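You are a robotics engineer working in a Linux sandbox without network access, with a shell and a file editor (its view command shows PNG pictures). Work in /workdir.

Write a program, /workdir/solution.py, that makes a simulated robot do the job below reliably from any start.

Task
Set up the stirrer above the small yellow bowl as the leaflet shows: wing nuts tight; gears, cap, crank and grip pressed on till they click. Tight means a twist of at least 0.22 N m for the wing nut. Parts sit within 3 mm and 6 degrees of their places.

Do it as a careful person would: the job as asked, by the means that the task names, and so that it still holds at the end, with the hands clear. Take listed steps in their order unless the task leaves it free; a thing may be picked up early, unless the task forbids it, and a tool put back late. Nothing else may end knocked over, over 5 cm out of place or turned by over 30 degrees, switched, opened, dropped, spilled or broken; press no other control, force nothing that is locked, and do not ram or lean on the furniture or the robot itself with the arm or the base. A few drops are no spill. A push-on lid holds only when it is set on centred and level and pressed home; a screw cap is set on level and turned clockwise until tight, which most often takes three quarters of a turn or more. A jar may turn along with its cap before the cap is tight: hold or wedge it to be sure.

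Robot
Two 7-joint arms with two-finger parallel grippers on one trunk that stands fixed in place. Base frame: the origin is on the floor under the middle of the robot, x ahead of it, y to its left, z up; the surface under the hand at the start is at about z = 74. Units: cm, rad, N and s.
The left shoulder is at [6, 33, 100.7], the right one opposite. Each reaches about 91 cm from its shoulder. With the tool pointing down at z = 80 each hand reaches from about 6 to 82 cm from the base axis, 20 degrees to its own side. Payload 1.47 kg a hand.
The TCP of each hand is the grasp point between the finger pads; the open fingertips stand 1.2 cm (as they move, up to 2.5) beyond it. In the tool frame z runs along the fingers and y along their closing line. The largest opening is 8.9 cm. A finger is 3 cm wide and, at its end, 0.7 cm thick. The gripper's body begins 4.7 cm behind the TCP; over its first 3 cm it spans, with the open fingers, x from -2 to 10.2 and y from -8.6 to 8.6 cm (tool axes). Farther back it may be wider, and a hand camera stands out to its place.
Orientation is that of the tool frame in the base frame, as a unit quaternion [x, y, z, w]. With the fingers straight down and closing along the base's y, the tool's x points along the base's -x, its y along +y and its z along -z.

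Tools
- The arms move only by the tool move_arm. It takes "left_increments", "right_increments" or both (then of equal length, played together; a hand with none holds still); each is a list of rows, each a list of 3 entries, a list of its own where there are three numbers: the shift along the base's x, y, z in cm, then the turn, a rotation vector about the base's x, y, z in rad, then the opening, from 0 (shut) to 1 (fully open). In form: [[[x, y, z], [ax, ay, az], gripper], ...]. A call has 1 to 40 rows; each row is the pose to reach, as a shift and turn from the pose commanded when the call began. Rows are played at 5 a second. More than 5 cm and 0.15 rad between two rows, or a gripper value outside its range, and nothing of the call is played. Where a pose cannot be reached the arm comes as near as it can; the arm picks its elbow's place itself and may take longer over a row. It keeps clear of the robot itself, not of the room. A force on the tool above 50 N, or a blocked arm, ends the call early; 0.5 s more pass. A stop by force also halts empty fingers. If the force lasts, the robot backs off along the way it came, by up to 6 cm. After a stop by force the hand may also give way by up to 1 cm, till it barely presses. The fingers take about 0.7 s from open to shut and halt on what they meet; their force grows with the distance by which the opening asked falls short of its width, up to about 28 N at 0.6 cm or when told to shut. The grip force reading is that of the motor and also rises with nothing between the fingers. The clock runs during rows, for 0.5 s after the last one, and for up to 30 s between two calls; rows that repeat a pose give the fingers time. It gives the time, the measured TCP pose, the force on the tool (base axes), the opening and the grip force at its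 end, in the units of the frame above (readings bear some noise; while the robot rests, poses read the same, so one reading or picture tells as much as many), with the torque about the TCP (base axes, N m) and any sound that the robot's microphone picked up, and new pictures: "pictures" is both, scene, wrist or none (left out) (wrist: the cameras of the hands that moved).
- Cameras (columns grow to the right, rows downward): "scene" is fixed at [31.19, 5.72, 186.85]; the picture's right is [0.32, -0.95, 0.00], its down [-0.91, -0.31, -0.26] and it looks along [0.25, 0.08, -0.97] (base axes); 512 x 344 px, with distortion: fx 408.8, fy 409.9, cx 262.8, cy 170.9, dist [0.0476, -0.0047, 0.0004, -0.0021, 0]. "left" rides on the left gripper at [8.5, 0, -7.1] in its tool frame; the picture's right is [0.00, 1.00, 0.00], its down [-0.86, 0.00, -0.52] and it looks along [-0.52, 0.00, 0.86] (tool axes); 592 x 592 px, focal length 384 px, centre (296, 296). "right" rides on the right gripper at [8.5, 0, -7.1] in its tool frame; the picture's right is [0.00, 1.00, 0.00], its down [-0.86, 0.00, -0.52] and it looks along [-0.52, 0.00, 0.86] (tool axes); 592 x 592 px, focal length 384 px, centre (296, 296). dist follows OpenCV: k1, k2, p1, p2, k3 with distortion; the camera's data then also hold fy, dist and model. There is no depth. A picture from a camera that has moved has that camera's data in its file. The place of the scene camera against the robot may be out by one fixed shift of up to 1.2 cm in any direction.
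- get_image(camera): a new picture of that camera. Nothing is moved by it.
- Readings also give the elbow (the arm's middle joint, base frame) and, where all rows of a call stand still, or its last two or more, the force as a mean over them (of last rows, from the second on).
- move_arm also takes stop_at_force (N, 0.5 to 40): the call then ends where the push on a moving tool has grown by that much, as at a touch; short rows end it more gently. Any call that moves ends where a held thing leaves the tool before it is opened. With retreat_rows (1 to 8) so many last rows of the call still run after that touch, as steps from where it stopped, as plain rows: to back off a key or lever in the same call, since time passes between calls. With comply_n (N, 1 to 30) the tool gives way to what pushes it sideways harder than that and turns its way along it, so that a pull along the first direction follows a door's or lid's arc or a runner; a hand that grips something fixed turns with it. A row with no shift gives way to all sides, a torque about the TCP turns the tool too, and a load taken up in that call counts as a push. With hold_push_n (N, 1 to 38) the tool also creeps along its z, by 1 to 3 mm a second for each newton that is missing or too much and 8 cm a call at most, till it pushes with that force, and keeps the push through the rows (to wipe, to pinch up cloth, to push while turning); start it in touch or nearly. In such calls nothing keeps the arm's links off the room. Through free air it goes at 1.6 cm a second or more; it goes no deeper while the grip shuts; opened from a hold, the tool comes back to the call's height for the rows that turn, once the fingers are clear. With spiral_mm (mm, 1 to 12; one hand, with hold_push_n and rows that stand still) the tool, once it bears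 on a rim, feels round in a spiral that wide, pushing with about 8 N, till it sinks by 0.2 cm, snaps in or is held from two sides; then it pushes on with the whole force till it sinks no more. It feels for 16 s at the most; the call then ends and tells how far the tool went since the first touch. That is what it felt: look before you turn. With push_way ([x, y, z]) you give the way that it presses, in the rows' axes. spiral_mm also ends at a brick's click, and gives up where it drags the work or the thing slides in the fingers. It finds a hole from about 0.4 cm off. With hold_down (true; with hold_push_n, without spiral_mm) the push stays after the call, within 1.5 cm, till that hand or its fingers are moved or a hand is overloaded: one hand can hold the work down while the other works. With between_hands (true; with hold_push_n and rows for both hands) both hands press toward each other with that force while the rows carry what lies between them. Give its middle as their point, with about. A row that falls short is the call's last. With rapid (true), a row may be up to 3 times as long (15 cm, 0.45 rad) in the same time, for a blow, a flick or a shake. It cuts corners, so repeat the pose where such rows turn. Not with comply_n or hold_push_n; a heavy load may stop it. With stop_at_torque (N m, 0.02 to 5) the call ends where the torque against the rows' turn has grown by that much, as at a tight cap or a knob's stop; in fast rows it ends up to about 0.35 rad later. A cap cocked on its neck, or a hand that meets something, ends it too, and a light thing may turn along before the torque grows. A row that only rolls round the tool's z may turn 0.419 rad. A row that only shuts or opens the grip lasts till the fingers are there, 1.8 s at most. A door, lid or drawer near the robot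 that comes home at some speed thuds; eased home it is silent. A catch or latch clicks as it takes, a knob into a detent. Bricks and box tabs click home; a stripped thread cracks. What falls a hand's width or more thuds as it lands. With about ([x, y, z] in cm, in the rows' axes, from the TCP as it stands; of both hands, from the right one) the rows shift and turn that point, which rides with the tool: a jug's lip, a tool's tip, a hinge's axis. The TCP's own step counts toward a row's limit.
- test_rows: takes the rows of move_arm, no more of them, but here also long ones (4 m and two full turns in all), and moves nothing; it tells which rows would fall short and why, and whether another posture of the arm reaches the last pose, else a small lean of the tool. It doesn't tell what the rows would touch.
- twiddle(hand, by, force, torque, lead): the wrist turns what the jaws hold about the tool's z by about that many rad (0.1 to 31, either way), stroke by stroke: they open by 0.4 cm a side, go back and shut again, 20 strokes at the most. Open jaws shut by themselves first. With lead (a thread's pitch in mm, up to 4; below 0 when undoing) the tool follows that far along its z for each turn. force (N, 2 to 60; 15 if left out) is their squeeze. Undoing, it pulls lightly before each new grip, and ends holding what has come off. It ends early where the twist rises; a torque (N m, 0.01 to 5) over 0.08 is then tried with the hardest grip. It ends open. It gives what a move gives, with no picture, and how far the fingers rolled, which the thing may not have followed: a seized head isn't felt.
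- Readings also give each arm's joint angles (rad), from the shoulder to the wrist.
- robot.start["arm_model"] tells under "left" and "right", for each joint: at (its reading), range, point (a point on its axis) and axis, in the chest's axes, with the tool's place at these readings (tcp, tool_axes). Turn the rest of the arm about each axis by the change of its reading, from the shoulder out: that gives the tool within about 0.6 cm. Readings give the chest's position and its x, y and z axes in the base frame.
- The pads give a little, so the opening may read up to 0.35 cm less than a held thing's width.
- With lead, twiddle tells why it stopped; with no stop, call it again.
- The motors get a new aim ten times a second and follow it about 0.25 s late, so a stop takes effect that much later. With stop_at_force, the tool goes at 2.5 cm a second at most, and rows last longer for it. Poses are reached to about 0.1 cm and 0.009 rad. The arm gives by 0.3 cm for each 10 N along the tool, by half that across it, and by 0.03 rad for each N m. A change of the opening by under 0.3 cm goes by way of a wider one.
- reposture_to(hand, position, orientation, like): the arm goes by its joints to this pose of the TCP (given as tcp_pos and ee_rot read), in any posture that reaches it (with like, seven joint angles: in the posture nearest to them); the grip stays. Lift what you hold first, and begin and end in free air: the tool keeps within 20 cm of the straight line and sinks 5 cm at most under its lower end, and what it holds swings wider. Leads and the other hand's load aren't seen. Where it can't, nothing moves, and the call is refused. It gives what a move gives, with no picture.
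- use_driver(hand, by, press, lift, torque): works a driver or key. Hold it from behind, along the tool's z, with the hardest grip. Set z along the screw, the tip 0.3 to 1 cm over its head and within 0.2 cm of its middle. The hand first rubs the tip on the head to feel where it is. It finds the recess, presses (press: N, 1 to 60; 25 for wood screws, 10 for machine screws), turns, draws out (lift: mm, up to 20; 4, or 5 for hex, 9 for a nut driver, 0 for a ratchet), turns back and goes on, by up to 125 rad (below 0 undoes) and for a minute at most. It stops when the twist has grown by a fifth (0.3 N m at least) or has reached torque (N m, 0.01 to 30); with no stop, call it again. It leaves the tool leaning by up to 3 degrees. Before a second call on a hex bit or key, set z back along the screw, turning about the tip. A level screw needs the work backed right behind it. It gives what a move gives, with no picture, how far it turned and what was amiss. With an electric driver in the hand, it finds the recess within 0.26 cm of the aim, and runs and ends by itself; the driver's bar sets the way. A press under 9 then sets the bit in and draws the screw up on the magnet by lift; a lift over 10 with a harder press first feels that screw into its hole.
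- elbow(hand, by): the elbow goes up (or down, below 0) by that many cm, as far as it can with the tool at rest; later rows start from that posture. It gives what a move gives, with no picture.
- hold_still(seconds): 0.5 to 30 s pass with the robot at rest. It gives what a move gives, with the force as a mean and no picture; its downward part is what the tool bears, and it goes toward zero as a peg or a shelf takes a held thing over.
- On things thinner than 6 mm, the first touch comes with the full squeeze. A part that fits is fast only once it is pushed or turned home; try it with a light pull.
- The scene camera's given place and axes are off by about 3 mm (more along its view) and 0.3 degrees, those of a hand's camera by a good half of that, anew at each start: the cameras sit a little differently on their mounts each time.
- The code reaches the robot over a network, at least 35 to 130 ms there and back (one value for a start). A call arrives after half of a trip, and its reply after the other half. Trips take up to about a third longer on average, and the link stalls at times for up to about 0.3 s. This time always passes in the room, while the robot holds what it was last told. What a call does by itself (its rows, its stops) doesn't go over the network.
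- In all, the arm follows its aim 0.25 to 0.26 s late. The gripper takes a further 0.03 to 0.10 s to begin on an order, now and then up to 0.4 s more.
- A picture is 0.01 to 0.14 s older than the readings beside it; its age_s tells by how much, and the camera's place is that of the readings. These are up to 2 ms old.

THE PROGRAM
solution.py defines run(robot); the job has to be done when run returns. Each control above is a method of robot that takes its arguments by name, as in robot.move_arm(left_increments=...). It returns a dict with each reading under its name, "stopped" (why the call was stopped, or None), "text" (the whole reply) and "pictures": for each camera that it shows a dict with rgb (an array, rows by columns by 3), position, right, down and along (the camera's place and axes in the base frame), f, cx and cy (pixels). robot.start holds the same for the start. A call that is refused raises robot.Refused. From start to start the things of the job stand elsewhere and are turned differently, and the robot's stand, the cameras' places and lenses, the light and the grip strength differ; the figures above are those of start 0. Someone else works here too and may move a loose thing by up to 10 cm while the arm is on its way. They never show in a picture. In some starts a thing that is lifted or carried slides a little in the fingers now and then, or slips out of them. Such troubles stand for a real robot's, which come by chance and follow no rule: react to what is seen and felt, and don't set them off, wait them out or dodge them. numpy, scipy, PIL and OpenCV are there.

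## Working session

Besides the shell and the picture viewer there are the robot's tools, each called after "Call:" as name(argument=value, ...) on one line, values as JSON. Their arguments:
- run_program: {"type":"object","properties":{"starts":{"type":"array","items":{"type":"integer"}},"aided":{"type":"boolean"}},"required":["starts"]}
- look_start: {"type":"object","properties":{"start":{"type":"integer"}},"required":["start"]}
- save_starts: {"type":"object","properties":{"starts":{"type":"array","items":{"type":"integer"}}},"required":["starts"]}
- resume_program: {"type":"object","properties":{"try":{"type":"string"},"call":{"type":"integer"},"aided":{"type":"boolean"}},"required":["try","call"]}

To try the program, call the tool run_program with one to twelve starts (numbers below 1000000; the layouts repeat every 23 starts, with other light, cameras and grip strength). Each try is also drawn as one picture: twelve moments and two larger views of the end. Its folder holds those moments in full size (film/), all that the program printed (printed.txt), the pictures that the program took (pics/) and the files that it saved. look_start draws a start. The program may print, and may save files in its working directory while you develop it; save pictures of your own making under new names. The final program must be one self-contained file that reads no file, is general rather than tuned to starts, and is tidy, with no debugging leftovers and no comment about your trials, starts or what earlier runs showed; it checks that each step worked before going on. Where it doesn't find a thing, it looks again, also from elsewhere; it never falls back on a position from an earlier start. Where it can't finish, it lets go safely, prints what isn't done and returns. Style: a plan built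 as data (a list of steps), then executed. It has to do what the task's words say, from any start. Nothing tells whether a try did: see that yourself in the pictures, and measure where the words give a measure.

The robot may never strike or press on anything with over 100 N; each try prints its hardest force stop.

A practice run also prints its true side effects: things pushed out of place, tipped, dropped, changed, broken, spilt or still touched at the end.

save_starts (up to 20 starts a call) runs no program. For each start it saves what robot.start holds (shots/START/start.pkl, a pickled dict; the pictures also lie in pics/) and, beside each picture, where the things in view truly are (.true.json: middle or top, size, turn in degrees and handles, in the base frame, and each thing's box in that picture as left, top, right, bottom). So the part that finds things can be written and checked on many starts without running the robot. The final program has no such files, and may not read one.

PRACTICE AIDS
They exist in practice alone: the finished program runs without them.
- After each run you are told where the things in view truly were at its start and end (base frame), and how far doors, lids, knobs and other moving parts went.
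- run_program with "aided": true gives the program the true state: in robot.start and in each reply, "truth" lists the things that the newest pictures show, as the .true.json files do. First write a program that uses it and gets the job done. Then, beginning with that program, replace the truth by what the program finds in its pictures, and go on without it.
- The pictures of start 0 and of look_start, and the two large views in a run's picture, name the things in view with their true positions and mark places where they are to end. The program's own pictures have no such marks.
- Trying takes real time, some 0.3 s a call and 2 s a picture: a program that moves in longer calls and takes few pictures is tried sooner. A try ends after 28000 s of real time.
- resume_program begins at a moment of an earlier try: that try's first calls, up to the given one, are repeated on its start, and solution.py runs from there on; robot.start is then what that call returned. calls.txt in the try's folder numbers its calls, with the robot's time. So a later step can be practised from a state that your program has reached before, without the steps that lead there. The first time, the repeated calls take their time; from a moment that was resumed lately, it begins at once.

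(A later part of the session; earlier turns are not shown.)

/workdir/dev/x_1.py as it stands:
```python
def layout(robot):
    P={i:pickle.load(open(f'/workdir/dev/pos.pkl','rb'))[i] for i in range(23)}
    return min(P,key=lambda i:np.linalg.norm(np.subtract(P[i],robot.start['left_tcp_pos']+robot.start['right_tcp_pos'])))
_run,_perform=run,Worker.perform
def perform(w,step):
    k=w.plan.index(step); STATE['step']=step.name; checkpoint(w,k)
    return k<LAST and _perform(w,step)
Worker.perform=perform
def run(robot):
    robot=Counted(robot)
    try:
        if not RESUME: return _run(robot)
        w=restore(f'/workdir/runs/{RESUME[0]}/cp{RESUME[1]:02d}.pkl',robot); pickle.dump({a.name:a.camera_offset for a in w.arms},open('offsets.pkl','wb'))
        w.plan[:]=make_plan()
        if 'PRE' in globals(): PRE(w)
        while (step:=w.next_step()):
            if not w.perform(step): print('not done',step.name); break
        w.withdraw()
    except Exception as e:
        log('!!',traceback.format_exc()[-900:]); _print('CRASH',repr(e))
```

View /workdir/pics/a.png

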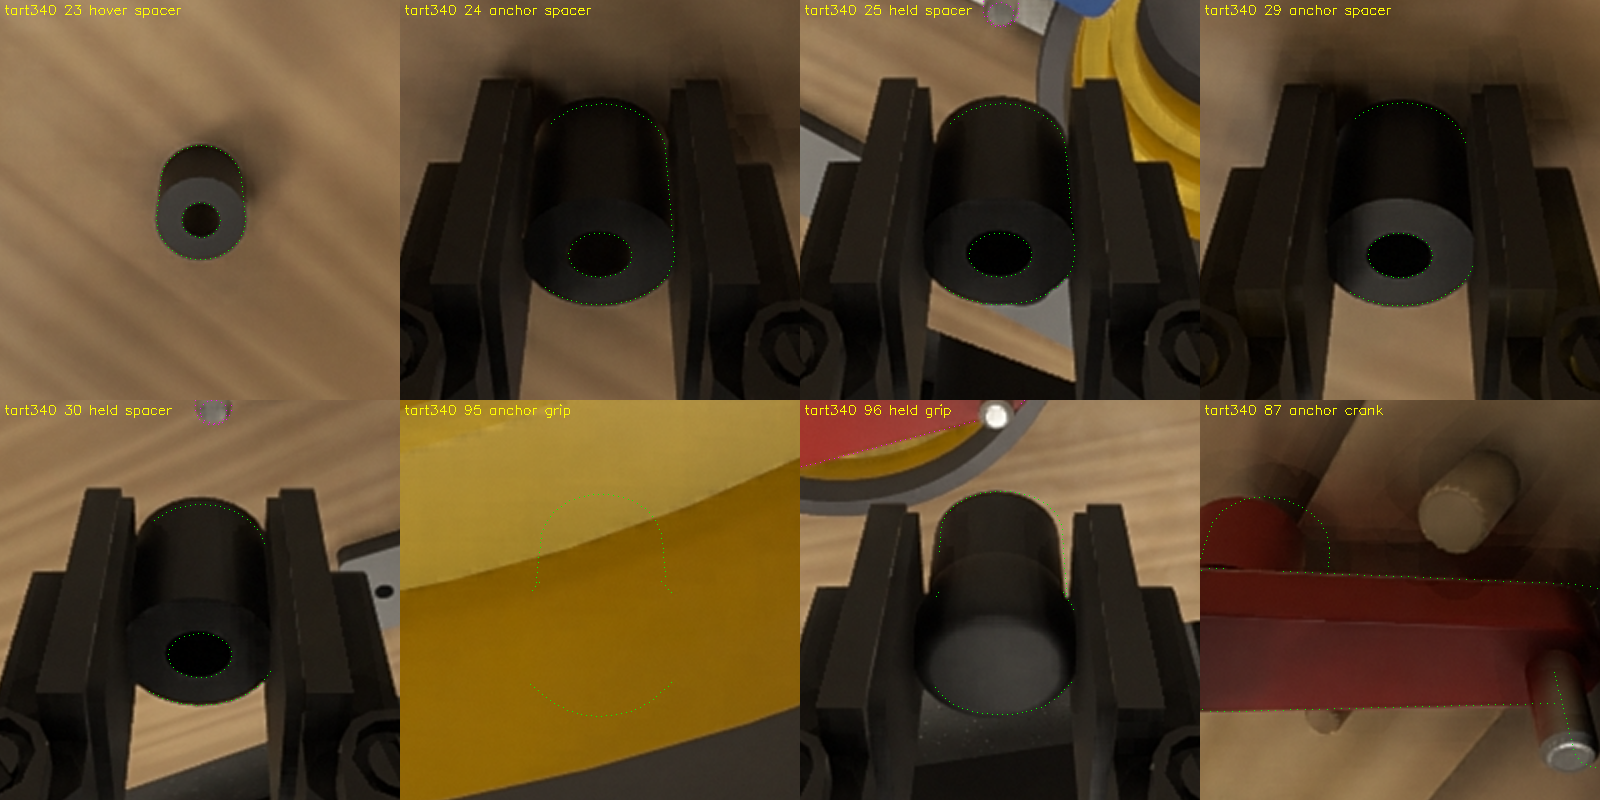

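```bash
cd /workdir; ls; ls src; wc -l src/* solution.py dev/solution_033.py; cmp solution.py dev/solution_033.py; cat dev/build.sh; cat dev/final.py
```

```text
dev
pics
runs
shots
solution.py
src
src_old1
src_old10
src_old2
src_old3
src_old4
src_old5
src_old6
src_old7
src_old8
src_old9
start0
00_head.py
10_geometry.py
20_shapes.py
30_sight.py
40_arm.py
50_room.py
60_grasps.py
70_work.py
80_plan.py
    12 src/00_head.py
   140 src/10_geometry.py
   214 src/20_shapes.py
   519 src/30_sight.py
   191 src/40_arm.py
   282 src/50_room.py
   226 src/60_grasps.py
   814 src/70_work.py
    36 src/80_plan.py
  2539 solution.py
  2409 dev/solution_033.py
  7382 total
solution.py dev/solution_033.py differ: byte 60763, line 1191
#!/bin/bash
# build.sh [run step [last]] : dev build
cd /workdir; { cat src/*.py; if [ -n "$1" ] && [ "$1" != - ]; then echo "RESUME=('$1',$2)"; else echo "RESUME=None"; fi; echo "LAST=${3:-99}; SHORT=[$SHORT]"; cat dev/x_trace.py dev/x_1.py; } > solution.py
python -m pyflakes solution.py 2>/dev/null | head; python -c "import ast;ast.parse(open('/workdir/solution.py').read())"
import glob,re,ast,subprocess
text=''.join(open(p).read() for p in sorted(glob.glob('/workdir/src/*.py')))
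text=''.join(l for l in text.splitlines(True) if not l.lstrip().startswith('self.trace('))
ast.parse(text); assert 'trace' not in text
open('/workdir/solution.py','w').write(text.rstrip()+'\n')
print(subprocess.run('python -m pyflakes /workdir/solution.py',shell=True,capture_output=True,text=True).stdout, len(text.splitlines()),'lines')
```

```bash
cd /workdir; cat src/70_work*
```

```text
# ---------------------------------------------------------------- the work

@dataclass(eq=False)
class Step:
    """One part of the leaflet and its place on a part mounted before."""

    name: str
    shape: Shape
    carrier: str
    seat: np.ndarray        # its pose in the carrier's frame
    depth: float            # how far it slides down to get there
    finish: str = "set"     # "set", "screw" or "press"
    stop: float = 0.0       # how far above its seat the sliding ends
    enough: float = 0.0     # from how far above its seat it falls home by itself
    checks: dict = field(default_factory=dict)      # what it may disturb, and how that is seen to after it


LEVEL = np.array([1, 1, 0, 0, 0, 1])    # the parts of a move that leave a thing on its level
DOWNWARD = [0, 0, -1]
PECKS = np.array([(0, 0, 0)] + [(radius * math.cos(angle), radius * math.sin(angle), 0)
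                                for radius, count in ((1, 6), (1.9, 11)) for angle in np.arange(count) * 10 * np.pi / count])
GIVE = 0.015            # cm for each N across the tool
RIM_SHIFT = 0.1         # how far a bowl that hangs by its rim moves away from the hand as it is set down
ASKEW = 0.07            # the turn from which a part is mounted anew
THREAD_LENGTH, THREAD_START, THREAD_PITCH, NUT_TORQUE = 1.47, 0.75, 0.125, 0.33


def nearest_spin(pose, like):
    """A pose turned about its own z to be as like another as it can."""
    left = pose[:3, :3].T @ like[:3, :3]
    return pose @ turn(Z * math.atan2(left[1, 0] - left[0, 1], left[0, 0] + left[1, 1]))


def refit(thing, view, others, prior, reaches=(8, 6, 4, 3, 2, 2)):
    """The thing as a view shows it."""
    trial = Thing(thing.shape, thing.pose)
    fit([trial], [view], [other for other in others if other is not thing], reaches, [prior])
    if not thing.shape.period:
        trial.pose = nearest_spin(trial.pose, thing.pose)
    return trial


def in_hand_ways(tool):
    """Shifts along a tool's x and z, and turns about its x and y."""
    return np.kron(np.eye(2), tool[:3, :3].T)[[0, 2, 3, 4]]


def locate(thing, view, others, prior, moves):
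    """Fits a thing from where it is thought to be and from the likeliest of some moves; returns its match and it."""
    others = [other for other in others if other is not thing]
    scores, pixels = edge_scores(thing, view, others, moves)
    starts = [thing.pose]
    if pixels.shape[1] > 30:
        for _ in range(3):
            best = scores.argmax()
            starts.append(moves[best] @ thing.pose)
            scores[np.linalg.norm(pixels - pixels[best], axis=2).mean(1) < 5] = -np.inf
    fits = [refit(Thing(thing.shape, start), view, others, prior, (6, 4, 3, 2, 2)) for start in starts]
    merits = [edge_match([seen], [view], others) for seen in fits]
    best = int(np.argmax(np.add(merits, 0.06 * np.eye(len(fits))[0])))
    return merits[best], fits[best]


def apart(one, other, view):
    """How many pixels lie, on average, between two fits of a thing."""
    points = outline(other, view)[0]
    gaps = view.project(apply(one.pose @ inverse(other.pose), points)) - view.project(points)
    return np.linalg.norm(gaps, axis=1).sum() / max(len(points), 1)


def squared(part, hold, tool):
    """The pose of a part once the pads have centred its hold between them and turned it into their plane."""
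    across, line = tool[:3, 1], part.pose @ hold.pose
    middle = apply(line, Z * hold.length / 2)
    spin = np.cross(across, line[:3, 2]) * (across @ line[:3, 2]) * (part.shape is not BOWL)
    return frame(middle - across * (across @ (middle - tool[:3, 3]))) @ turn(spin) @ frame(-middle) @ part.pose


def wedging(gear, view):
    """The move, over its flange's edge, by which a view shows a gear's beater to lean in the bridge; or None."""
    def contrast(move):
        rings = view.project(apply(move @ gear.pose, [circle(radius, 0.8) for radius in (2.5, 3.05)]))
        inside, outside = (view.sample(view.tones, rings)[..., 0] - view.arm.tint[0]).clip(0, 0.25).mean(1)
        return inside - outside

    edges = [gear.carrier.pose @ spin @ shift(x=FLANGE) for spin in spins(np.pi / 8)]
    lean = max((edge @ turn(Y * 0.25) @ inverse(edge) for edge in edges), key=contrast)
    return lean if contrast(lean) > contrast(np.eye(4)) + 0.05 else None


def tipped(shape):
    """Ways to let go of a thing from which it may fall into its first rest, the least tipped first."""
    pitch, roll = shape.rests[0]
    ways = ((1, 0), (-1, 0), (0, 1), (0, -1)) if shape.period else ((1, 0),)
    return [(pitch + angle * a, roll + angle * b) for angle in (0.5, 0.9, 1.2) for a, b in ways]


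class Worker(Room):
    """Takes parts and mounts them."""

    def __init__(self, robot, plan):
        super().__init__(robot)
        self.plan, self.mounted, self.checked, self.cleared = plan, {}, {}, []

    def loose(self, shape=None):
        return [thing for thing in self.things if thing.shape.holds and not thing.carrier and shape in (None, thing.shape)]

    def place_for(self, step):
        period = 0.0 if step.finish == "screw" else step.shape.period
        tilt = {"set": 1.6, "press": 0.8, "screw": 0.0}[step.finish]
        drop = 0.0 if step.finish == "press" else step.stop
        return Place(self.planned(step.carrier).pose @ step.seat, period, step.depth, drop, tilt)

    def step_named(self, name):
        return next(step for step in self.plan if step.name == name)

    def planned(self, name):
        """A part as it is mounted, or as it will be."""
        if name in self.mounted:
            return self.mounted[name]
        step = self.step_named(name)
        return Thing(step.shape, self.planned(step.carrier).pose @ step.seat)

    def next_step(self, shape=None):
        return next((step for step in self.plan if shape in (None, step.shape) and step.name not in self.mounted), None)

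    def site(self, step):
        """What stays on the table, and the stirrer as it will stand before a step."""
        fixtures = [thing for thing in self.things if not thing.shape.holds] + self.feet
        return fixtures + [self.planned(earlier.name) for earlier in self.plan[:self.plan.index(step)]]

    def resting_places(self, arm, thing, rest):
        """Free places on the table where an arm could put a thing down, the handiest first."""
        others = [other for other in self.things if other is not thing] + self.site(self.plan[-1])
        shape, tree = thing.shape, cKDTree(Obstacles(others).cloud[:, :2])
        spots = corners(np.arange(32, 72, 3), np.arange(-60, 76, 3), (TABLE,))
        reaches = np.array([np.linalg.norm((spots - each.chain.points[0])[:, :2], axis=1) for each in self.arms])
        clear = tree.query(spots[:, :2])[0]
        far = reaches.max(0) if arm is self.right else np.abs(reaches[0] - 46) + 50
        upright, tried = not shape.period and rest == (0, 0), []
        for k in np.argsort(np.maximum(far, 58) - 2 * np.minimum(clear, 10)):
            if clear[k] < 4 or any(np.linalg.norm(spots[k] - spot) < 7 for spot in tried):
                continue
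            for yaw in [0] if upright else np.arange(0, shape.period or 2 * np.pi, np.pi / 4):
                pose = resting(shape, rest, yaw, spots[k, :2])
                points = apply(pose, shape.cloud)
                if tree.query(points[:, :2])[0].min() > 2.5 and inset(points, self.borders).min() > 6:
                    tried.append(spots[k])
                    yield Place(pose, shape.period)

    def route(self, part, step, around, ahead, good=0.0):
        """The cost and the Pick of the best way from where a part lies straight to its place."""
        place = self.place_for(step)
        return best_pick(picks(self.arms, part, around, place.tilt, MAKESHIFT), place, ahead, good)

    def moves(self, part, candidates, around, rest, count, drop=None):
        """Picks and resting places by which a part comes to lie in one way, or is dropped from it."""
        for arm in dict.fromkeys(pick.arm for pick in candidates):
            own = [pick for pick in candidates if pick.arm is arm]
            for stop in itertools.islice(self.resting_places(arm, part, rest), count):
                if drop is None:
                    pick = best_pick(own[:24], stop, around, 2.5)[1]
                else:
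                    stop.drop, stop.steady = drop, False
                    pick = best_pick(sorted(own, key=lambda pick: steepness(stop.pose @ pick.grasp))[:6], stop, around, 9)[1]
                if pick:
                    yield pick, stop

    def plan_move(self, part):
        """A Pick and a resting place, if possible one from which the part can be mounted; or None."""
        around, step, shape = self.obstacles(part), self.next_step(part.shape), part.shape
        candidates = []
        for styles in STYLES, *ODD_STYLES:
            candidates = candidates or sorted(picks(self.arms, part, around, styles=styles), key=lambda pick: pick.cost)
        ahead, mountable, others = Obstacles(self.site(step)), [], []
        present = min(shape.rests, key=lambda rest: np.linalg.norm((resting(shape, rest, 0) - levelled(part))[2, :3]))
        for rest in dict.fromkeys([shape.rests[0], present]):
            for pick, stop in self.moves(part, candidates, around, rest, 24):
                there = Thing(shape, stop.pose)
                ready = self.route(there, step, around, ahead, 3.0)[0] < 3.0
                if ready and not self.is_crowded(there):
                    return pick, stop
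                (mountable if ready else others).append((pick, stop))
        tips = itertools.product(tipped(shape), (0.0, 1.5, 3.0)) if part.pose[2, 2] < 0.5 and not shape.wires else ()
        dropped = (move for rest, drop in tips for move in self.moves(part, candidates, around, rest, 16, drop))
        farther = (move for rest in shape.rests for move in self.moves(part, candidates, around, rest, 100))
        return next(itertools.chain(mountable, dropped, others, farther), None)

    def lying_on(self, part):
        """The loose things that lie on a part."""
        tree = cKDTree(part.cloud)
        for other in self.loose():
            gaps, nearest = tree.query(other.cloud)
            rise = (other.cloud - part.cloud[nearest])[gaps < 0.7, 2]
            if other is not part and len(rise) and rise.mean() > 0.15:
                yield other

    def in_the_way(self, part):
        """A loose thing that keeps a part from being taken well, or None."""
        def is_free(*without):
            return any(picks(self.arms, part, self.obstacles(part, *without), most_cost=LAST_RESORT))

        tree = cKDTree(part.cloud)
        near = [] if is_free() else sorted(self.loose(), key=lambda other: tree.query(other.cloud)[0].min())[1:4]
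        return next((other for other in near if other.shape is not BOWL and is_free(other)), None)

    def move_aside(self, part, patience=2):
        """Puts a part in a handier place, or first what keeps it from being taken; whether there is a way to."""
        if patience and any(self.move_aside(other, patience - 1) for other in self.lying_on(part)):
            return True
        move = self.plan_move(part)
        other = patience and (not move or move[0].hold.cost >= LAST_RESORT) and self.in_the_way(part)
        if other and self.move_aside(other, patience - 1):
            return True
        if move:
            self.trace("route", part, pick=move[0], direct=False)
            self.take(move[0], part)
            self.put_down(move[0].arm, move[1])
        return bool(move) or self.push_out(part)

    def push_out(self, part):
        """Pushes a part that cannot be gripped into the open with the fingertips; whether there is a way to."""
        around = self.obstacles(part)
        ways = ((arm, reach_behind(arm, part, step, around), step)
                for step in slides(part, around, self.borders) for arm in self.arms if part.shape.colour)
        arm, reach, step = next((way for way in ways if way[1]), (None, None, None))
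        if reach:
            self.trace(f"push {part.shape.name} {arm.name} {step.round(1)} steep {steepness(reach.pose):.1f}")
            arm.shunned.append(reach.pose)
            self.travel(arm, reach.hover, reach.joints, 0)
            arm.set_width(0)
            arm.glide(reach.pose, pace=0.5, stop_at_force=4)
            if not arm.stopped:
                arm.glide(frame(step) @ reach.pose, pace=0.5, stop_at_force=4)
                part.pose = frame((arm.pose - reach.pose)[:3, 3]) @ part.pose
            arm.glide(arm.pose @ shift(z=-HOVER), pace=1.5)
            self.rise(arm, 3)
            self.forget(part)
        return bool(reach)

    def others(self, thing):
        return [other for other in self.things if other is not thing]

    def forget(self, part):
        """Gives up what was known of a part, and looks for it round where it was."""
        self.things.remove(part)
        if part.doubts > 2 and part.merit < 0.55:
            self.phantoms.append(part.heart)
        found = self.search(part.shape, [part.heart])
        if found and np.linalg.norm(found.heart - part.heart) < 0.6:
            found.doubts = part.doubts + 1

    def take(self, pick, part):
        arm, hold, reach = pick.arm, pick.hold, pick.reach
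        part.pose = levelled(part) @ reach.spin
        arm.shunned.append(reach.pose)
        self.travel(arm, reach.hover, reach.joints, reach.opening)
        view, others, span = arm.picture(), self.others(part), np.linspace(-1, 1, 13)
        moves = moves_about(part.heart, np.eye(6)[[0, 1, 5]], span, span,
                            0.5 * span if part.shape is NUT else 0.2 * span[::3])
        seen = locate(part, view, others, FLAT, moves)[1]
        self.trace("hover", seen, view, part.pose)
        if match(seen, [view], others) < SURE - 0.1 * part.doubts:
            self.forget(part)
            raise Trouble(f"the {part.shape.name} is not where it was")
        part.pose = seen.pose
        goal = off_table(part.pose @ pick.grasp, hold.width)
        if self.clearance(arm, goal @ shift(z=-4), arm.width, part) > NARROW:
            arm.aim(goal @ shift(z=-4), opening=reach.opening)
        else:
            arm.set_width(reach.opening)
            arm.aim(goal @ shift(z=-4), stop_at_force=5)
        if not arm.stopped:
            arm.glide(goal, pace=0.5, stop_at_force=5)
        if not arm.stopped:
            arm.set_width(0)
        self.trace("closed", part)
        if arm.stopped or arm.width < 0.2 or abs(arm.width + 0.1 - hold.width) > 0.5 or not self.anchor(arm, part, hold):
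            arm.set_width(reach.opening)
            arm.glide(reach.hover, pace=1.5)
            self.forget(part)
            raise Trouble(f"the fingers missed the {part.shape.name}")
        if part.shape is NUT:
            self.unscrew(arm)
        self.lift(arm)
        arm.shunned.pop()
        part.doubts = 0

    def anchor(self, arm, part, hold):
        """Measures how the fingers have closed on a part that still lies; whether it is there."""
< truncated lines 291-524 >
...):
        """Screws the held nut off, if it sits on a rod."""
        for seat in [self.place_for(step).pose for step in self.plan if step.shape is NUT]:
            x, y, z = apply(inverse(seat), arm.held.pose[:3, 3])
            if math.hypot(x, y) < 0.4 and abs(z) < THREAD_LENGTH:
                if not any(height > THREAD_LENGTH for height in self.strokes(arm, seat, z, -1)):
                    self.let_go(arm, 5.6, 4)
                    raise Trouble("the wing nut does not come off")

    def crank_back(self, arm):
        """Turns the crank by its grip to where the leaflet shows it."""
        crank, start = self.mounted["crank"], arm.pose
        angle = np.clip(difference(self.place_for(self.step_named("crank")).pose, crank.pose)[5], -0.8, 0.8)
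        if abs(angle) > 0.03:
            arm.follow([turned_about(crank.pose, share * angle) @ start for share in np.r_[np.linspace(0.1, 1, 10), 1]],
                       stop_at_force=5)
            self.move_along(crank, turned_about(crank.pose, difference(arm.pose, start)[5]) @ crank.pose)

    def line_up(self, arm, step):
        """Carries the held part to above its place, till neither has moved on the way; returns the Reach."""
        for _ in range(4):
            place, grasp = self.place_for(step), arm.grasp
            reach = self.bring(arm, place)
            view = arm.picture()
            if not self.follow_slide(arm, view):
                raise Trouble(f"the {step.name} has moved in the fingers")
            if not self.follow_stirrer(view):
                self.find_base_again()
            elif alike(self.place_for(step).pose, place.pose) and alike(inverse(arm.grasp), inverse(grasp), 2.5):
                self.refit_carrier(self.mounted[step.carrier], view)
                return reach
        raise Trouble(f"the place of the {step.name} is not clear")

    def set_on(self, arm, step):
        """Carries the held part to its place and slides it on; returns the Reach, the seat and whether it is on."""
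        reach = self.line_up(arm, step)
        seat = self.mounted[step.carrier].pose @ step.seat @ reach.spin @ shift(y=RIM_SHIFT * (step.shape is BOWL))
        above = raised(seat @ arm.grasp, step.depth + 0.4)
        arm.glide(raised(above, 2), rest=0)
        arm.check_way()
        arm.aim(above, pace=0.5, stop_at_force=6)
        self.trace("above", arm.held, None, raised(seat, step.depth + 0.4))
        if arm.stopped and not arm.slipped and arm.pose[2, 3] > above[2, 3] + 0.7:
            raise Trouble(f"something is in the way of the {step.name}")
        on = not arm.slipped and self.slide_on(arm, step, seat)
        return reach, seat, on and (step.finish != "press" or arm.snapped or self.press(arm, seat))

    def draw_off(self, arm, step, seat):
        """Lifts the held part off its place again; whether it comes."""
        arm.glide(raised(arm.pose, seat[2, 3] + step.depth + 1.5 - arm.held.pose[2, 3]), pace=0.5, stop_at_force=7)
        return not arm.stopped

    def mount(self, arm, step):
        part, arm.snapped = arm.held, False
        for _ in range(2):
            reach, seat, on = self.set_on(arm, step)
            if on or arm.slipped or not self.draw_off(arm, step, seat):
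                break
            arm.shunned.append(reach.pose)
        else:
            raise Trouble(f"the {step.name} does not go on")
        fast = step.finish == "set" or on and (step.finish == "press" or self.screw(arm, seat))
        if fast and step.carrier == "crank":
            self.crank_back(arm)
        self.let_go(arm, reach.opening, max(step.depth - 2, 3))
        self.confirm(arm, step, part, fast)

    def glances(self, arm, spot):
        """Pictures of a spot: from where the hand is, if it points down, and then from two sides."""
        if steepness(arm.pose) < 0.85:
            yield arm.picture()
        for more in 0, 1.6:
            view = self.look(arm, spot, 24, yaw_of(arm.pose @ DOWN) + more, -0.3)
            if view:
                yield view

    def seen_at(self, step, part, seat, views):
        """A part as some views show it at its seat, or caught on the way there."""
        others, play, fits = self.others(part), 0.3 if step.shape is BOWL else 0.1, []
        for height in 0, 1.2, max(step.depth - THREAD_LENGTH, 0.5), step.depth:
            seen = Thing(step.shape, raised(seat, height))
            fit([seen], views, others, (8, 6, 4, 3, 2, 2), [stiffness((play, play, 0.1, 0.02, 0.02, 0.2))])
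            seen.pose = seen.pose if step.shape.period else nearest_spin(seen.pose, seat)
            seen.merit = match(seen, views, others) + 0.1 * (height == 0)
            fits.append(seen)
        return max(fits, key=lambda seen: seen.merit)

    def confirm(self, arm, step, part, fast):
        """Looks whether a part sits in its place, and notes it as mounted or as loose."""
        carrier, views, seen = self.mounted[step.carrier], [], None
        for view in self.glances(arm, part.heart):
            views.append(view)
            self.follow_stirrer(view)
            seat = carrier.pose @ step.seat
            seat = nearest_spin(seat, part.pose) if step.finish == "screw" else seat
            seen = self.seen_at(step, part, seat, views)
            self.trace("mounted", seen, view, seat)
            error = difference(seen.pose, seat)
            seated = seen.merit > 0.45 and max(np.linalg.norm(error[:2]), abs(error[2]), 2.7 * np.linalg.norm(error[3:])) < 0.23
            if fast and (seated or step.finish != "set"):
                part.pose = moved(seat, error * LEVEL * seated)
                part.carrier, self.mounted[step.name] = carrier, part
                for thing in carrier, part:
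                    if thing.shape.tips:
                        self.refit_carrier(thing, view)
                return
        if seen and seen.merit > 0.5:
            part.pose = seen.pose
        else:
            self.forget(part)
        raise Trouble(f"the {step.name} is not home")

    def free_hands(self):
        """Puts down whatever a hand still holds after a trouble, or looks for what it has lost."""
        arm = self.active
        part = arm.held
        if arm.slipped:
            arm.held = None
            self.rise(arm, 4, part)
            self.forget(part)
        elif part:
            self.lift(arm)
            self.put_down(arm, self.place_to_leave(arm))

    def place_to_leave(self, arm):
        """A free place on the table where the hand can easily let go of what it holds, or else where that lay."""
        part, around, found = arm.held, self.obstacles(), []
        for drop, rest in itertools.product((0, 0.6, 1.5), part.shape.rests):
            for stop in itertools.islice(self.resting_places(arm, part, rest), 16):
                stop.drop = drop
                reach = reach_place(arm, stop, arm.width, arm.grasp, around)
                if reach and reach.cost < 1.5:
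                    return stop
                found += [(reach.cost + drop, stop)] if reach else []
        return min(found, key=lambda option: option[0])[1] if found else Place(arm.source, part.shape.period)

    def advance(self, step):
        """Mounts a step's part, or does the next thing that is needed for that."""
        if not self.loose(step.shape):
            self.search_table(step.shape)
        place, parts = self.place_for(step), self.loose(step.shape)
        if not parts:
            self.phantoms.clear()
            raise Trouble(f"no {step.shape.name} is in sight")
        seat = cKDTree(apply(place.pose, step.shape.cloud))
        blockers = [other for other in self.loose() if other not in parts and seat.query(other.cloud)[0].min() < 0.7]
        free = [part for part in parts if not any(self.lying_on(part))]
        if not blockers and free:
            routes = []
            for part in free:
                around = self.obstacles(part)
                routes.append((*self.route(part, step, around, around), part))
            _, pick, part = min(routes, key=lambda route: route[0])
            if pick:
                self.trace(f"route {_:.1f}", part, pick=pick, direct=True)
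                self.take(pick, part)
                return self.mount(pick.arm, step)
        first = blockers or free or list(self.lying_on(parts[0]))
        if not any(map(self.move_aside, first)):
            self.forget(first[0])
            raise Trouble(f"there is no way to take the {first[0].shape.name}")

    def persist(self, name, action, tries):
        """Repeats an action, with free hands, till it tells that its work is done; whether it is."""
        for _ in range(tries):
            try:
                self.free_hands()
                if action():
                    return True
            except (Trouble, self.robot.Refused) as trouble:
                print(f"{name}: {trouble}")
                self.trace(f"!! {trouble}")
        return False

    def is_crowded(self, part):
        """Whether a part would be shut in by the stirrer, or could be taken only at the risk of disturbing it."""
        step = self.next_step(part.shape)
        gap = cKDTree(Obstacles(self.planned(each.name) for each in self.plan).cloud).query(part.cloud)[0].min()
        limit = LAST_RESORT
        if step.carrier == "base" and gap < 14:
            ways = itertools.islice(picks(self.arms, part, Obstacles(self.site(self.plan[0]))), 8)
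            limit = min([limit] + [pick.cost + 0.3 for pick in ways])
        return gap < 1.0 or not any(pick.cost < limit for pick in picks(self.arms, part, Obstacles(self.site(step))))

    def clear_site(self):
        """Moves one part that lies too near to where the stirrer goes; whether none is left."""
        for part in self.loose():
            if part.shape is not BOWL and self.cleared.count(part) < 2 and self.is_crowded(part):
                self.cleared.append(part)
                if self.move_aside(part):
                    return False
        return True

    def is_askew(self, step):
        """Whether a mounted part, looked at from both sides, has been turned out of its place."""
        part = self.mounted[step.name]
        for side in 1, -1:
            view = self.look(self.active, part.heart, 22, yaw_of(self.base.pose) + side * QUARTER, 0.1)
            if view:
                self.follow_stirrer(view)
                self.follow_turn(part, view)
            self.trace(f"askew {np.degrees(difference(part.pose, self.place_for(step).pose)[5]):.1f}")
            if abs(difference(part.pose, self.place_for(step).pose)[5]) < ASKEW:
                return False
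        return True

    def check_clamps(self):
        """Looks at the rim clamps; from the first that is askew on, all counts as not done."""
        for k, step in enumerate(self.plan):
            if step.shape is CLAMP and step.name in self.mounted and self.is_askew(step):
                print(f"{step.name}: it is askew and has to be mounted anew")
                for name in self.mounted.keys() & {later.name for later in self.plan[k:]}:
                    self.mounted.pop(name).carrier = None
        return True

    def press_level(self, gear, lean, view):
        """Presses the raised side of a leaning gear down with the fingertips, as far as it leans."""
        self.move_along(gear.carrier, lean @ gear.carrier.pose)
        try:
            self.follow_stirrer(view)
            ways = [(reach_high_side(arm, gear, lean, self.obstacles()), arm) for arm in self.arms]
            reach, arm = min(ways, key=lambda way: way[0].cost if way[0] else np.inf)
            if not reach:
                raise Trouble("the leaning gear is out of reach")
            self.trace(f"right {arm.name} cost {reach.cost:.2f} steep {steepness(reach.pose):.2f}")
            arm.shunned.append(reach.pose)
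            self.travel(arm, reach.hover, reach.joints, 0)
        finally:
            self.move_along(gear.carrier, inverse(lean) @ gear.carrier.pose)
        arm.set_width(0)
        arm.aim(reach.pose @ shift(z=-1), pace=1, stop_at_force=5)
        if not arm.stopped:
            arm.glide(raised(inverse(lean) @ reach.pose, -0.4), pace=0.2, stop_at_force=6)
        self.trace("righted", gear)
        arm.glide(arm.pose @ shift(z=-6), pace=1.5)
        self.rise(arm, 4)

    def check_beaters(self):
        """Looks down on the gears, and rights a beater that is wedged aslant in the bridge."""
        view = self.look(self.active, self.mounted["bridge"].heart + 4 * Z, 22, pitch=-0.5)
        if not view or not self.follow_stirrer(view):
            self.find_base_again()
            raise Trouble("the gears are not in sight")
        for gear in self.mounted.values():
            lean = wedging(gear, view) if gear.shape is GEAR else None
            self.trace(*["lean", Thing(GEAR, gear.pose if lean is None else lean @ gear.pose), view, gear.pose] if gear.shape is GEAR else [""])
            if lean is not None:
                self.press_level(gear, lean, view)
                raise Trouble(f"the {gear.carrier.shape.name} stood aslant")
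        return True

    def check_crank(self):
        """Looks at the crank, and turns it back by its grip if it is askew."""
        if not self.is_askew(self.step_named("crank")):
            return True
        grip = self.mounted["grip"]
        pick = min(picks(self.arms, grip, self.obstacles(grip), 0.8), key=lambda pick: pick.cost, default=None)
        if pick:
            arm, reach = pick.arm, pick.reach
            self.travel(arm, reach.hover, reach.joints, reach.opening)
            arm.set_width(reach.opening)
            arm.glide(reach.pose, pace=0.5, stop_at_force=5)
            if not arm.stopped:
                arm.set_width(0)
                self.crank_back(arm)
            self.let_go(arm, reach.opening, 3)
        raise Trouble("the crank was askew")

    def prepare(self):
        """Finds the things and clears the stirrer's site; whether the work can begin."""
        if self.persist("survey", self.survey, 3):
            self.mounted["base"] = self.base
            self.persist("clearing", self.clear_site, 12)
        return bool(self.mounted)

    def perform(self, step):
        """Works at a step till it is done, and checks what it may have disturbed; whether the work can go on."""
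        if not self.persist(step.name, lambda: self.advance(step) or step.name in self.mounted, 16):
            return False
        for name, check in step.checks.items():
            self.checked[name] = self.persist(step.name, functools.partial(check, self), 5)
        return True

    def withdraw(self):
        """Puts down what is still held, and takes the working hand clear."""
        arm = self.active
        if not self.persist("withdrawing", lambda: self.park(arm) or True, 3) and arm.held:
            arm.glide(raised(arm.pose, TABLE + 3 - arm.pose[2, 3]), pace=0.5, stop_at_force=3)
            self.let_go(arm, FULL_WIDTH, 10)
```

```bash
cd /workdir; cp dev/solution_033.py solution.py; sed -n 288,528p src/70_work.py
```

```text
    def anchor(self, arm, part, hold):
        """Measures how the fingers have closed on a part that still lies; whether it is there."""
        part.pose = squared(part, hold, arm.pose)
        view, others, span = arm.picture(), self.others(part), np.linspace(-1, 1, 11)
        pads, axes = apply(part.pose @ hold.pose, Z * hold.length / 2), part.pose[:3, :3]
        if part.shape is BOWL:
            shifts, turns = (0.15, 0.15, 0.1), (0.03, 0.03, 0.05)
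            moves = moves_about(pads, in_hand_ways(arm.pose)[1:], 0.5 * span, 0.1 * span, 0.1 * span)
        else:
            shifts, turns = (0.1, 0.1, 0.01), (0.001, 0.001, 0.05)
            moves = moves_about(pads, [*np.eye(6)[:2], (0, 0, 0, *axes[:, 2])], 0.3 * span, 0.3 * span,
                                0.15 * span * bool(part.shape.period))
        lever = pads - part.pose[:3, 3]
        prior = stiffness((*shifts, 9, 9, 9), lever=lever) + stiffness((9, 9, 9, *turns), axes, lever)
        merit, seen = locate(part, view, others, prior, moves)
        self.trace("anchor", seen, view, part.pose)
        if merit > 0.3:
            part.pose = seen.pose
        hidden = len(outline(part, view, others)[0]) < 30
        if hidden or merit > 0.3 - 0.1 * part.doubts or part.shape.colour and colour_match(part, view) > 0.4:
            arm.held, arm.grasp, arm.source = part, inverse(part.pose) @ arm.pose, part.pose
        return arm.held is part

    def lift(self, arm):
        """Draws the held part clear of what is round it: straight up, or else back along the fingers."""
        obstacles, ways = self.obstacles(), []
        for way in Z, unit(0.3 * Z - arm.pose[:3, 2]):
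            gaps = [obstacles.gap(frame(way * length) @ arm.held.pose, arm.held.shape.solids + arm.held.shape.wires)
                    for length in range(20)]
            poses = [frame(way * length) @ arm.pose for length in range(20)]
            length = next((k for k in range(4, 20) if gaps[k] > 2.8), 7)
            tightest = min(obstacles.gap(pose, hand_solids(arm.width), 0.8) for pose in poses[2:length])
            ways.append((2 * min(min(gaps[1:length]) - gaps[0], 0) + tightest + 0.15 * (way is Z), poses[length]))
        arm.glide(max(ways, key=lambda way: way[0])[1], pace=1.5, rest=0)
        arm.check_way()

    def follow_slide(self, arm, view):
        """Takes account of how the held part has moved in the fingers; whether that is clear."""
        part, rim = arm.held, arm.held.shape is BOWL
        pads, span = apply(arm.pose, Z * (tip_reach(arm.width) - 1)), np.linspace(-1, 1, 9)
        ways, axes, lever = in_hand_ways(arm.pose), arm.pose[:3, :3], pads - part.pose[:3, 3]
        prior = stiffness((0.3, 0.1, 0.3, 0.1, 0.1, 0.03) if rim else (0.1, 0.02, 0.3, 0.003, 0.1, 0.01), axes, lever)
        moves = moves_about(pads, [np.r_[-Z, 0, 0, 0], *ways[1:]], np.arange(-0.5, 0.9, 0.1),
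                            (-0.3, 0, 0.3) if rim else (0,), 0.1 * span if rim else (0,), np.arange(-0.4, 0.41, 0.025))
        merit, seen = locate(part, view, (), prior, moves)
        steady = refit(part, view, (), stiffness((0.04, 0.02, 0.04, 0.001, 0.001, 0.003), axes, lever), (3, 2, 2))
        doubtful = merit < edge_match([steady], [view]) + 0.1 or apart(seen, steady, view) < 2
        if merit < 0.3 or doubtful and not rim:
            seen = steady
        clear = len(outline(seen, view)[0]) < 50 or edge_match([seen], [view]) > 0.22
        if not clear:
            moves = moves_about(pads, ways[[0, 1, 3]], np.arange(-1.2, 1.3, 0.15), np.arange(-0.6, 2, 0.15), 0.1 * span[::2])
            swings = np.arange(-1.4, 1.5, 0.2)
            fits = [locate(Thing(part.shape, swing @ part.pose), view, (), prior, moves)[1]
                    for swing in moves_about(pads, ways[3:], swings)]
            merits = [match(thing, [view]) for thing in fits] - 0.1 * np.abs(swings)
            if merits.max() > SURE:
                seen, clear = fits[merits.argmax()], True
        self.trace("held", seen, view, part.pose)
        part.pose, arm.grasp = seen.pose, inverse(seen.pose) @ arm.pose
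        return clear

    def follow_stirrer(self, view):
        """Takes account of how the stirrer has been shifted; whether the view leaves no doubt that it is there."""
        if "crank" in self.mounted:
            self.follow_turn(self.mounted["crank"], view)
        parts = list(self.mounted.values())
        whole, others = joined(parts), [thing for thing in self.things if thing not in parts]
        if len(outline(whole, view, others)[0]) < 120:
            return True
        span = np.linspace(-1, 1, 15)
        moves = moves_about(whole.pose[:3, 3], np.eye(6)[[0, 1, 5]], 1.4 * span, 1.4 * span, 0.1 * span)
        merit, seen = locate(whole, view, others, stiffness((0.15, 0.15, 0.002, 0.0002, 0.0002, 0.01)), moves)
        self.trace(f"stirrer {merit:.2f} {len(outline(whole, view, others)[0])} {difference(seen.pose, self.base.pose)[[0, 1, 2, 5]].round(2)}")
        if merit > 0.25:
            self.move_along(self.base, seen.pose)
        return merit > 0.2

    def follow_turn(self, part, view):
        """Takes account of how far a mounted part has been turned on its pin."""
        turned = [Thing(part.shape, part.pose @ turn(Z * angle)) for angle in np.arange(0, 2 * np.pi, 0.05)]
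        others, prior = self.others(part), stiffness((0.1, 0.1, 0.02, 0.005, 0.005, 0.2))
        starts = part, max(turned, key=lambda thing: colour_match(thing, view))
        seen = max((refit(start, view, others, prior) for start in starts), key=lambda seen: match(seen, [view], others))
        self.trace("turned", seen, view, part.pose)
        if match(seen, [view], others) > max(SURE - 0.1, match(part, [view], others)):
            self.move_along(part, frame((seen.pose - part.pose)[:3, 3] * (1, 1, 0)) @ nearest_spin(part.pose, seen.pose))

    def refit_carrier(self, thing, view):
        """Fits a thing that takes other parts."""
        if thing.shape.tips:
            spreads = (0.07, 0.07, 0.002, 0.0002, 0.0002, 0.005) if thing is self.base else (
                0.1, 0.1, 0.005, 0.001, 0.001, 0.05)
            seen = refit(Thing(thing.shape.tips, thing.pose), view, self.others(thing), stiffness(spreads), (6, 4, 3, 2, 2))
        else:
            seen = refit(thing, view, self.things, stiffness((0.05, 0.05, 0.01, 0.001, 0.001, 0.004)), (4, 3, 2, 2))
        self.trace("carrier", seen, view, thing.pose)
        self.move_along(thing, seen.pose)

    def borne_by(self, thing):
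        """A thing and all that it carries."""
        return [thing] + [each for other in self.things if other.carrier is thing for each in self.borne_by(other)]

    def move_along(self, thing, pose):
        """Gives a thing a new pose, and moves what it carries with it."""
        change = pose @ inverse(thing.pose)
        for other in self.borne_by(thing):
            other.pose = change @ other.pose

    def find_base_again(self):
        """Looks for the stirrer round where it stood."""
        before = self.base.pose
        views = self.two_looks(before[:3, 3])
        if not views or all(map(self.follow_stirrer, views)):
            return
        others = [thing for thing in self.things if thing not in self.mounted.values()]
        pose = find_large(BASE, views, before[:2, 3], (14, 14), others).pose
        self.move_along(self.base, pose @ turn(Z * np.pi * (pose[:3, 0] @ before[:3, 0] < 0)))
        if not all(map(self.follow_stirrer, views)):
            self.move_along(self.base, before)

    def bring(self, arm, place):
        """Carries what the hand holds to above a place, high enough to see past it if it can; returns the Reach."""
        reach = reach_place(arm, place, arm.width, arm.grasp, self.obstacles())
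        if not reach:
            raise Trouble("the place is out of reach")
        poses = [raised(reach.hover, height) for height in (0, 3, 8)]
        postures, within = arm.chain.solve(poses, near=reach.joints)
        target = apply(place.pose, circle(0.5, place.depth + arm.held.shape.points[:, 2].min()))
        for k, pose in enumerate(poses):
            back = arm.grasp @ inverse(pose)
            eye, points = apply(arm.grasp, MOUNT[:3, 3]), apply(back, target)
            within[k] &= not any(solid.hides(eye, points, 0.2).any() for solid in arm.held.shape.solids)
        arm.shunned.append(reach.pose)
        self.travel(arm, poses[within.argmax()], postures[within.argmax()])
        arm.shunned.pop()
        return reach

    def let_go(self, arm, opening, height):
        part, arm.held = arm.held, None
        arm.set_width(opening)
        goals = arm.pose @ shift(z=-4.5), raised(arm.pose, 4.5)
        gaps = [self.clearance(arm, goal, opening, part) for goal in goals]
        if gaps[0] > 0:
            arm.glide(goals[0], pace=1.2, rest=0)
        else:
            arm.glide(goals[int(gaps[1] > gaps[0] + 0.2)], pace=1.2, rest=0, stop_at_force=7)
        self.rise(arm, height, part)

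    def put_down(self, arm, place):
        """Lowers the held part on a place till it bears; if it has moved much in the fingers, looks where it lies."""
        part, grasp = arm.held, arm.grasp
        reach = self.bring(arm, place)
        known = self.follow_slide(arm, arm.picture()) and alike(arm.grasp, grasp)
        goal = raised(place.pose @ reach.spin @ (arm.grasp if known else grasp), place.drop)
        if known:
            arm.glide(raised(goal, 1.2))
            arm.check_way()
        arm.glide(raised(goal, -0.3), pace=0.2, stop_at_force=3)
        self.trace("down", part, None, place.pose @ reach.spin)
        known &= abs(arm.pose[2, 3] - goal[2, 3]) < 0.7 and not arm.slipped
        self.let_go(arm, reach.opening, 4)
        part.pose = place.pose @ reach.spin
        if not (known and place.steady):
            self.forget(part)

    def sink(self, arm, goal, free_torque=None):
        """Lowers the tool to a pose, unless the held part bears on something; whether it is there freely."""
        start = arm.pose[2, 3] - goal[2, 3]
        slow = np.linspace(min(start, 0.8), 0, 7)
        heights = [*np.linspace(start, slow[0], int(np.ceil((start - slow[0]) / 2)) + 1)[1:], *slow[1:]]
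        arm.follow([raised(goal, height) for height in heights], stop_at_force=4)
        self.trace("sunk", arm.held, None, goal @ inverse(arm.grasp))
        return arm.pose[2, 3] - goal[2, 3] < 0.2 and (
            free_torque is None or np.linalg.norm((arm.torque - free_torque)[:2]) < 0.15)

    def slide_on(self, arm, step, seat):
        """Lowers the held part over the edges on its way, pecking round where it catches; whether it gets there."""
        goal, torque, spacing = seat @ arm.grasp, arm.torque, 0.16
        edges = np.arange(step.depth - 0.3, 0, -0.3) if step.shape is BRIDGE else (
            step.depth - 0.4 - np.array((0, THREAD_LENGTH) if step.carrier == "base" else (0,)))
        for level in [*edges[edges > step.stop + 0.2], step.stop - 0.05]:
            for count, offset in enumerate(spacing * PECKS):
                trial = frame(offset) @ goal
                if count:
                    arm.follow([raised(arm.commanded, 0.15), raised(trial, (arm.pose - goal)[2, 3] + 0.15)])
                free = self.sink(arm, raised(trial, level), torque if level > 0 else None)
                if arm.slipped:
                    return False
                if arm.snapped or not free and (arm.pose - goal)[2, 3] < step.enough:
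                    return True
                goal = frame((GIVE * arm.force + 0.7 * offset * free) * (1, 1, 0)) @ goal
                if free:
                    break
            else:
                return step.finish == "set" and (arm.pose - goal)[2, 3] < 0.7
            spacing = 0.08
        return True

    def press(self, arm, seat):
        """Pushes the held part down, harder and harder while it bears on its place; whether it snaps home."""
        if self.sink(arm, raised(arm.pose, seat[2, 3] - 0.6 - arm.held.pose[2, 3])):
            return arm.snapped
        for force in (10, 14, 20):
            if not arm.snapped and not arm.slipped and arm.held.pose[2, 3] > seat[2, 3] - 0.7:
                arm.play(STILL * 6, hold_push_n=force, push_way=DOWNWARD)
                self.trace(f"pressed {force}", arm.held, None, seat)
        return arm.snapped

    def strokes(self, arm, seat, height, sense, **options):
        """Turns the held nut down (sense 1) or up (-1) about the axis that the hand feels; yields after each half turn."""
        nut = arm.held
        axis = frame(np.r_[nut.pose[:2, 3], seat[2, 3]], seat[:3, :3])
        for _ in range(22):
            stroke = np.clip(2.0 - sense * arm.chain.roll_sense * arm.joints[6], 0.2, np.pi)
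            poses = [turned_about(axis, -sense * angle) @ arm.pose for angle in np.linspace(0, stroke, 24)[1:]]
            arm.follow(poses, hold_push_n=3, push_way=[0, 0, -sense], **options)
            self.trace("stroke", nut, None, axis)
            yield nut.pose[2, 3] - seat[2, 3]
            yielded = (arm.pose - poses[-1])[:3, 3] + GIVE * arm.force
            axis = frame(yielded * (0.4, 0.4, 0) * (stroke > 2)) @ axis
            height = np.clip(height - sense * THREAD_PITCH * stroke / (2 * np.pi), 0, THREAD_START)
            arm.held = None
            arm.set_width(5.6)
            nut.pose = nearest_spin(raised(axis, height), nut.pose)
            tool = nearest_spin(nut.pose @ grasp_on(NUT.holds[0], 0), arm.pose)
            arm.follow([tool @ turn(-Z * sense * angle) for angle in [*np.linspace(0, np.pi, 9), np.pi, np.pi]],
                       [5.6] * 10 + [0], rapid=True)
            arm.held, arm.grasp = nut, inverse(nut.pose) @ arm.pose

    def screw(self, arm, seat):
        """Screws the held nut down till the twist says that it is tight; whether it is."""
        return any(height < 0.25 and "torque" in (arm.stopped or "")
                   for height in self.strokes(arm, seat, THREAD_START, 1, stop_at_torque=NUT_TORQUE))

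    def unscrew(self, arm):
        """Screws the held nut off, if it sits on a rod."""
        for seat in [self.place_for(step).pose for step in self.plan if step.shape is NUT]:
            x, y, z = apply(inverse(seat), arm.held.pose[:3, 3])
            if math.hypot(x, y) < 0.4 and abs(z) < THREAD_LENGTH:
```

```bash
cd /workdir; cat src/00_head.py src/80_plan.py; awk 'length>126{print FILENAME": "FNR": "length": "$0}' src/*.py; cat dev/ed.py
```

```text
"""Sets up the bowl stirrer as its leaflet shows."""

import functools
import itertools
import math
from dataclasses import dataclass, field

import cv2
import numpy as np
from scipy.spatial import ConvexHull, cKDTree
from scipy.spatial.transform import Rotation

def make_plan():
    """The leaflet's steps in their order; x runs along the base toward the robot's left."""
    sides = (("left", ROD_SPREAD), ("right", -ROD_SPREAD))
    clamps, beaters = {"straight rim clamps": Worker.check_clamps}, {"upright beaters": Worker.check_beaters}
    plan, level = [Step("bowl", BOWL, "base", shift(z=PLATE_TOP), 1.5, enough=0.28)], PLATE_TOP
    for shape, height in ((PILLAR, 8.15), (CLAMP, 1.0), (SPACER, 2.2)):
        plan += [Step(f"{side} {shape.name}", shape, "base", shift(x, 0, level) @ turn(Z * np.pi * (x > 0)),
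                      ROD_TOP - level, stop=1.0 if shape is PILLAR else 0.0, enough=1.6) for side, x in sides]
        level += height
    plan.append(Step("bridge", BRIDGE, "base", shift(z=level), ROD_TOP - level, enough=0.9, checks=clamps))
    level += 1.2
    plan += [Step(f"{side} wing nut", NUT, "base", shift(x, 0, level), ROD_TOP - level, "screw", 0.9,
                  checks=clamps if side == "right" else {}) for side, x in sides]
    return plan + [
        Step("white beater", WHITE, "bridge", shift(BEATER_SPREAD, 0, 1.2), 11.1, stop=0.2, enough=1.65),
        Step("red beater", RED, "bridge", shift(-BEATER_SPREAD, 0, 1.2), 11.1, stop=0.2, enough=1.65),
        Step("left gear", GEAR, "white beater", shift(z=1.4), 2.98, "press", 0.5, checks=beaters),
        Step("right gear", GEAR, "red beater", shift(z=1.4), 3.88, "press", 0.5, checks=beaters),
        Step("cap", CAP, "white beater", shift(z=3.4), 0.98, "press", 0.5, checks=beaters),
        Step("crank", CRANK, "red beater", shift(z=3.4) @ turn(Z * np.pi), 1.88, "press", 0.5, checks=beaters),
        Step("grip", GRIP, "crank", shift(CRANK_THROW, 0, 2.8), 1.53, "press", 0.5,
             checks={**beaters, "crank's turn": Worker.check_crank})]


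def run(robot):
    plan = make_plan()
    worker = Worker(robot, plan)
    if worker.prepare():
        for _ in range(2 * len(plan)):
            step = worker.next_step()
            if not step or not worker.perform(step):
                break
    worker.withdraw()
    left = [step.name for step in plan if step.name not in worker.mounted]
    left += [name for name, passed in worker.checked.items() if not passed]
    print("not done: " + ", ".join(left) if left else "the stirrer is set up")
src/20_shapes.py: 136: 131:               wires=[lathe((0.33, 0.8), (0.33, 2.2), x=x) for x in (8, 2.04, -3.48)] + [lathe((0.46, 0.8), (0.46, 2.55), x=-8.28)],
src/20_shapes.py: 146: 127:     (2, 0.3), (4, 0.3), (5.6, 0), (6.1, 1.8), (6.8, 3.1), (7.5, 4.4), (8.2, 5.7), (8.9, 7), (8.9, 8.2), (10, 7.5), (10, 8.2))])
src/30_sight.py: 498: 127:         candidates += refined([guess for view in views for guess in patch_guesses(shapes, view, others, spots)], views, others)
src/50_room.py: 173: 131:             arm.tint = np.median(np.vstack([view.sample(view.tones, view.project(wood)[None])[0, view.shows(wood, self.things), :2]
src/50_room.py: 195: 131:                 spots.append(apply(thing.pose, corners(np.arange(-length, length, 0.5), np.arange(-width, width, 0.5), (height,))))
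src/60_grasps.py: 3: 129: TILTS = [0.0] + [side * tilt for tilt in (0.2, 0.4, 0.6, 0.8, 1.0, 1.25, 1.5, 1.8, 2.05, 2.3, 2.7) for side in (1, -1)] + [np.pi]
src/60_grasps.py: 220: 127:         options = [(np.eye(4), [tool @ shift(z=-back) for back in (0, 2, 4, 6)]) for tool in itertools.compress(tools, within)]
src/70_work.py: 362: 144:         self.trace(f"stirrer {merit:.2f} {len(outline(whole, view, others)[0])} {difference(seen.pose, self.base.pose)[[0, 1, 2, 5]].round(2)}")
src/70_work.py: 622: 128:             seated = seen.merit > 0.45 and max(np.linalg.norm(error[:2]), abs(error[2]), 2.7 * np.linalg.norm(error[3:])) < 0.23
src/70_work.py: 769: 144:             self.trace(*["lean", Thing(GEAR, gear.pose if lean is None else lean @ gear.pose), view, gear.pose] if gear.shape is GEAR else [""])
def sub(path,old,new,count=1):
    path='/workdir/'+(path if '/' in path else f'src/{path}.py'); s=open(path).read(); assert old in s,(path,old); open(path,'w').write(s.replace(old,new,count))
def between(path,a,b,new):
    path='/workdir/'+(path if '/' in path else f'src/{path}.py'); s=open(path).read(); i=s.index(a); j=s.index(b,i) if b else len(s); open(path,'w').write(s[:i]+new+s[j:])
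```

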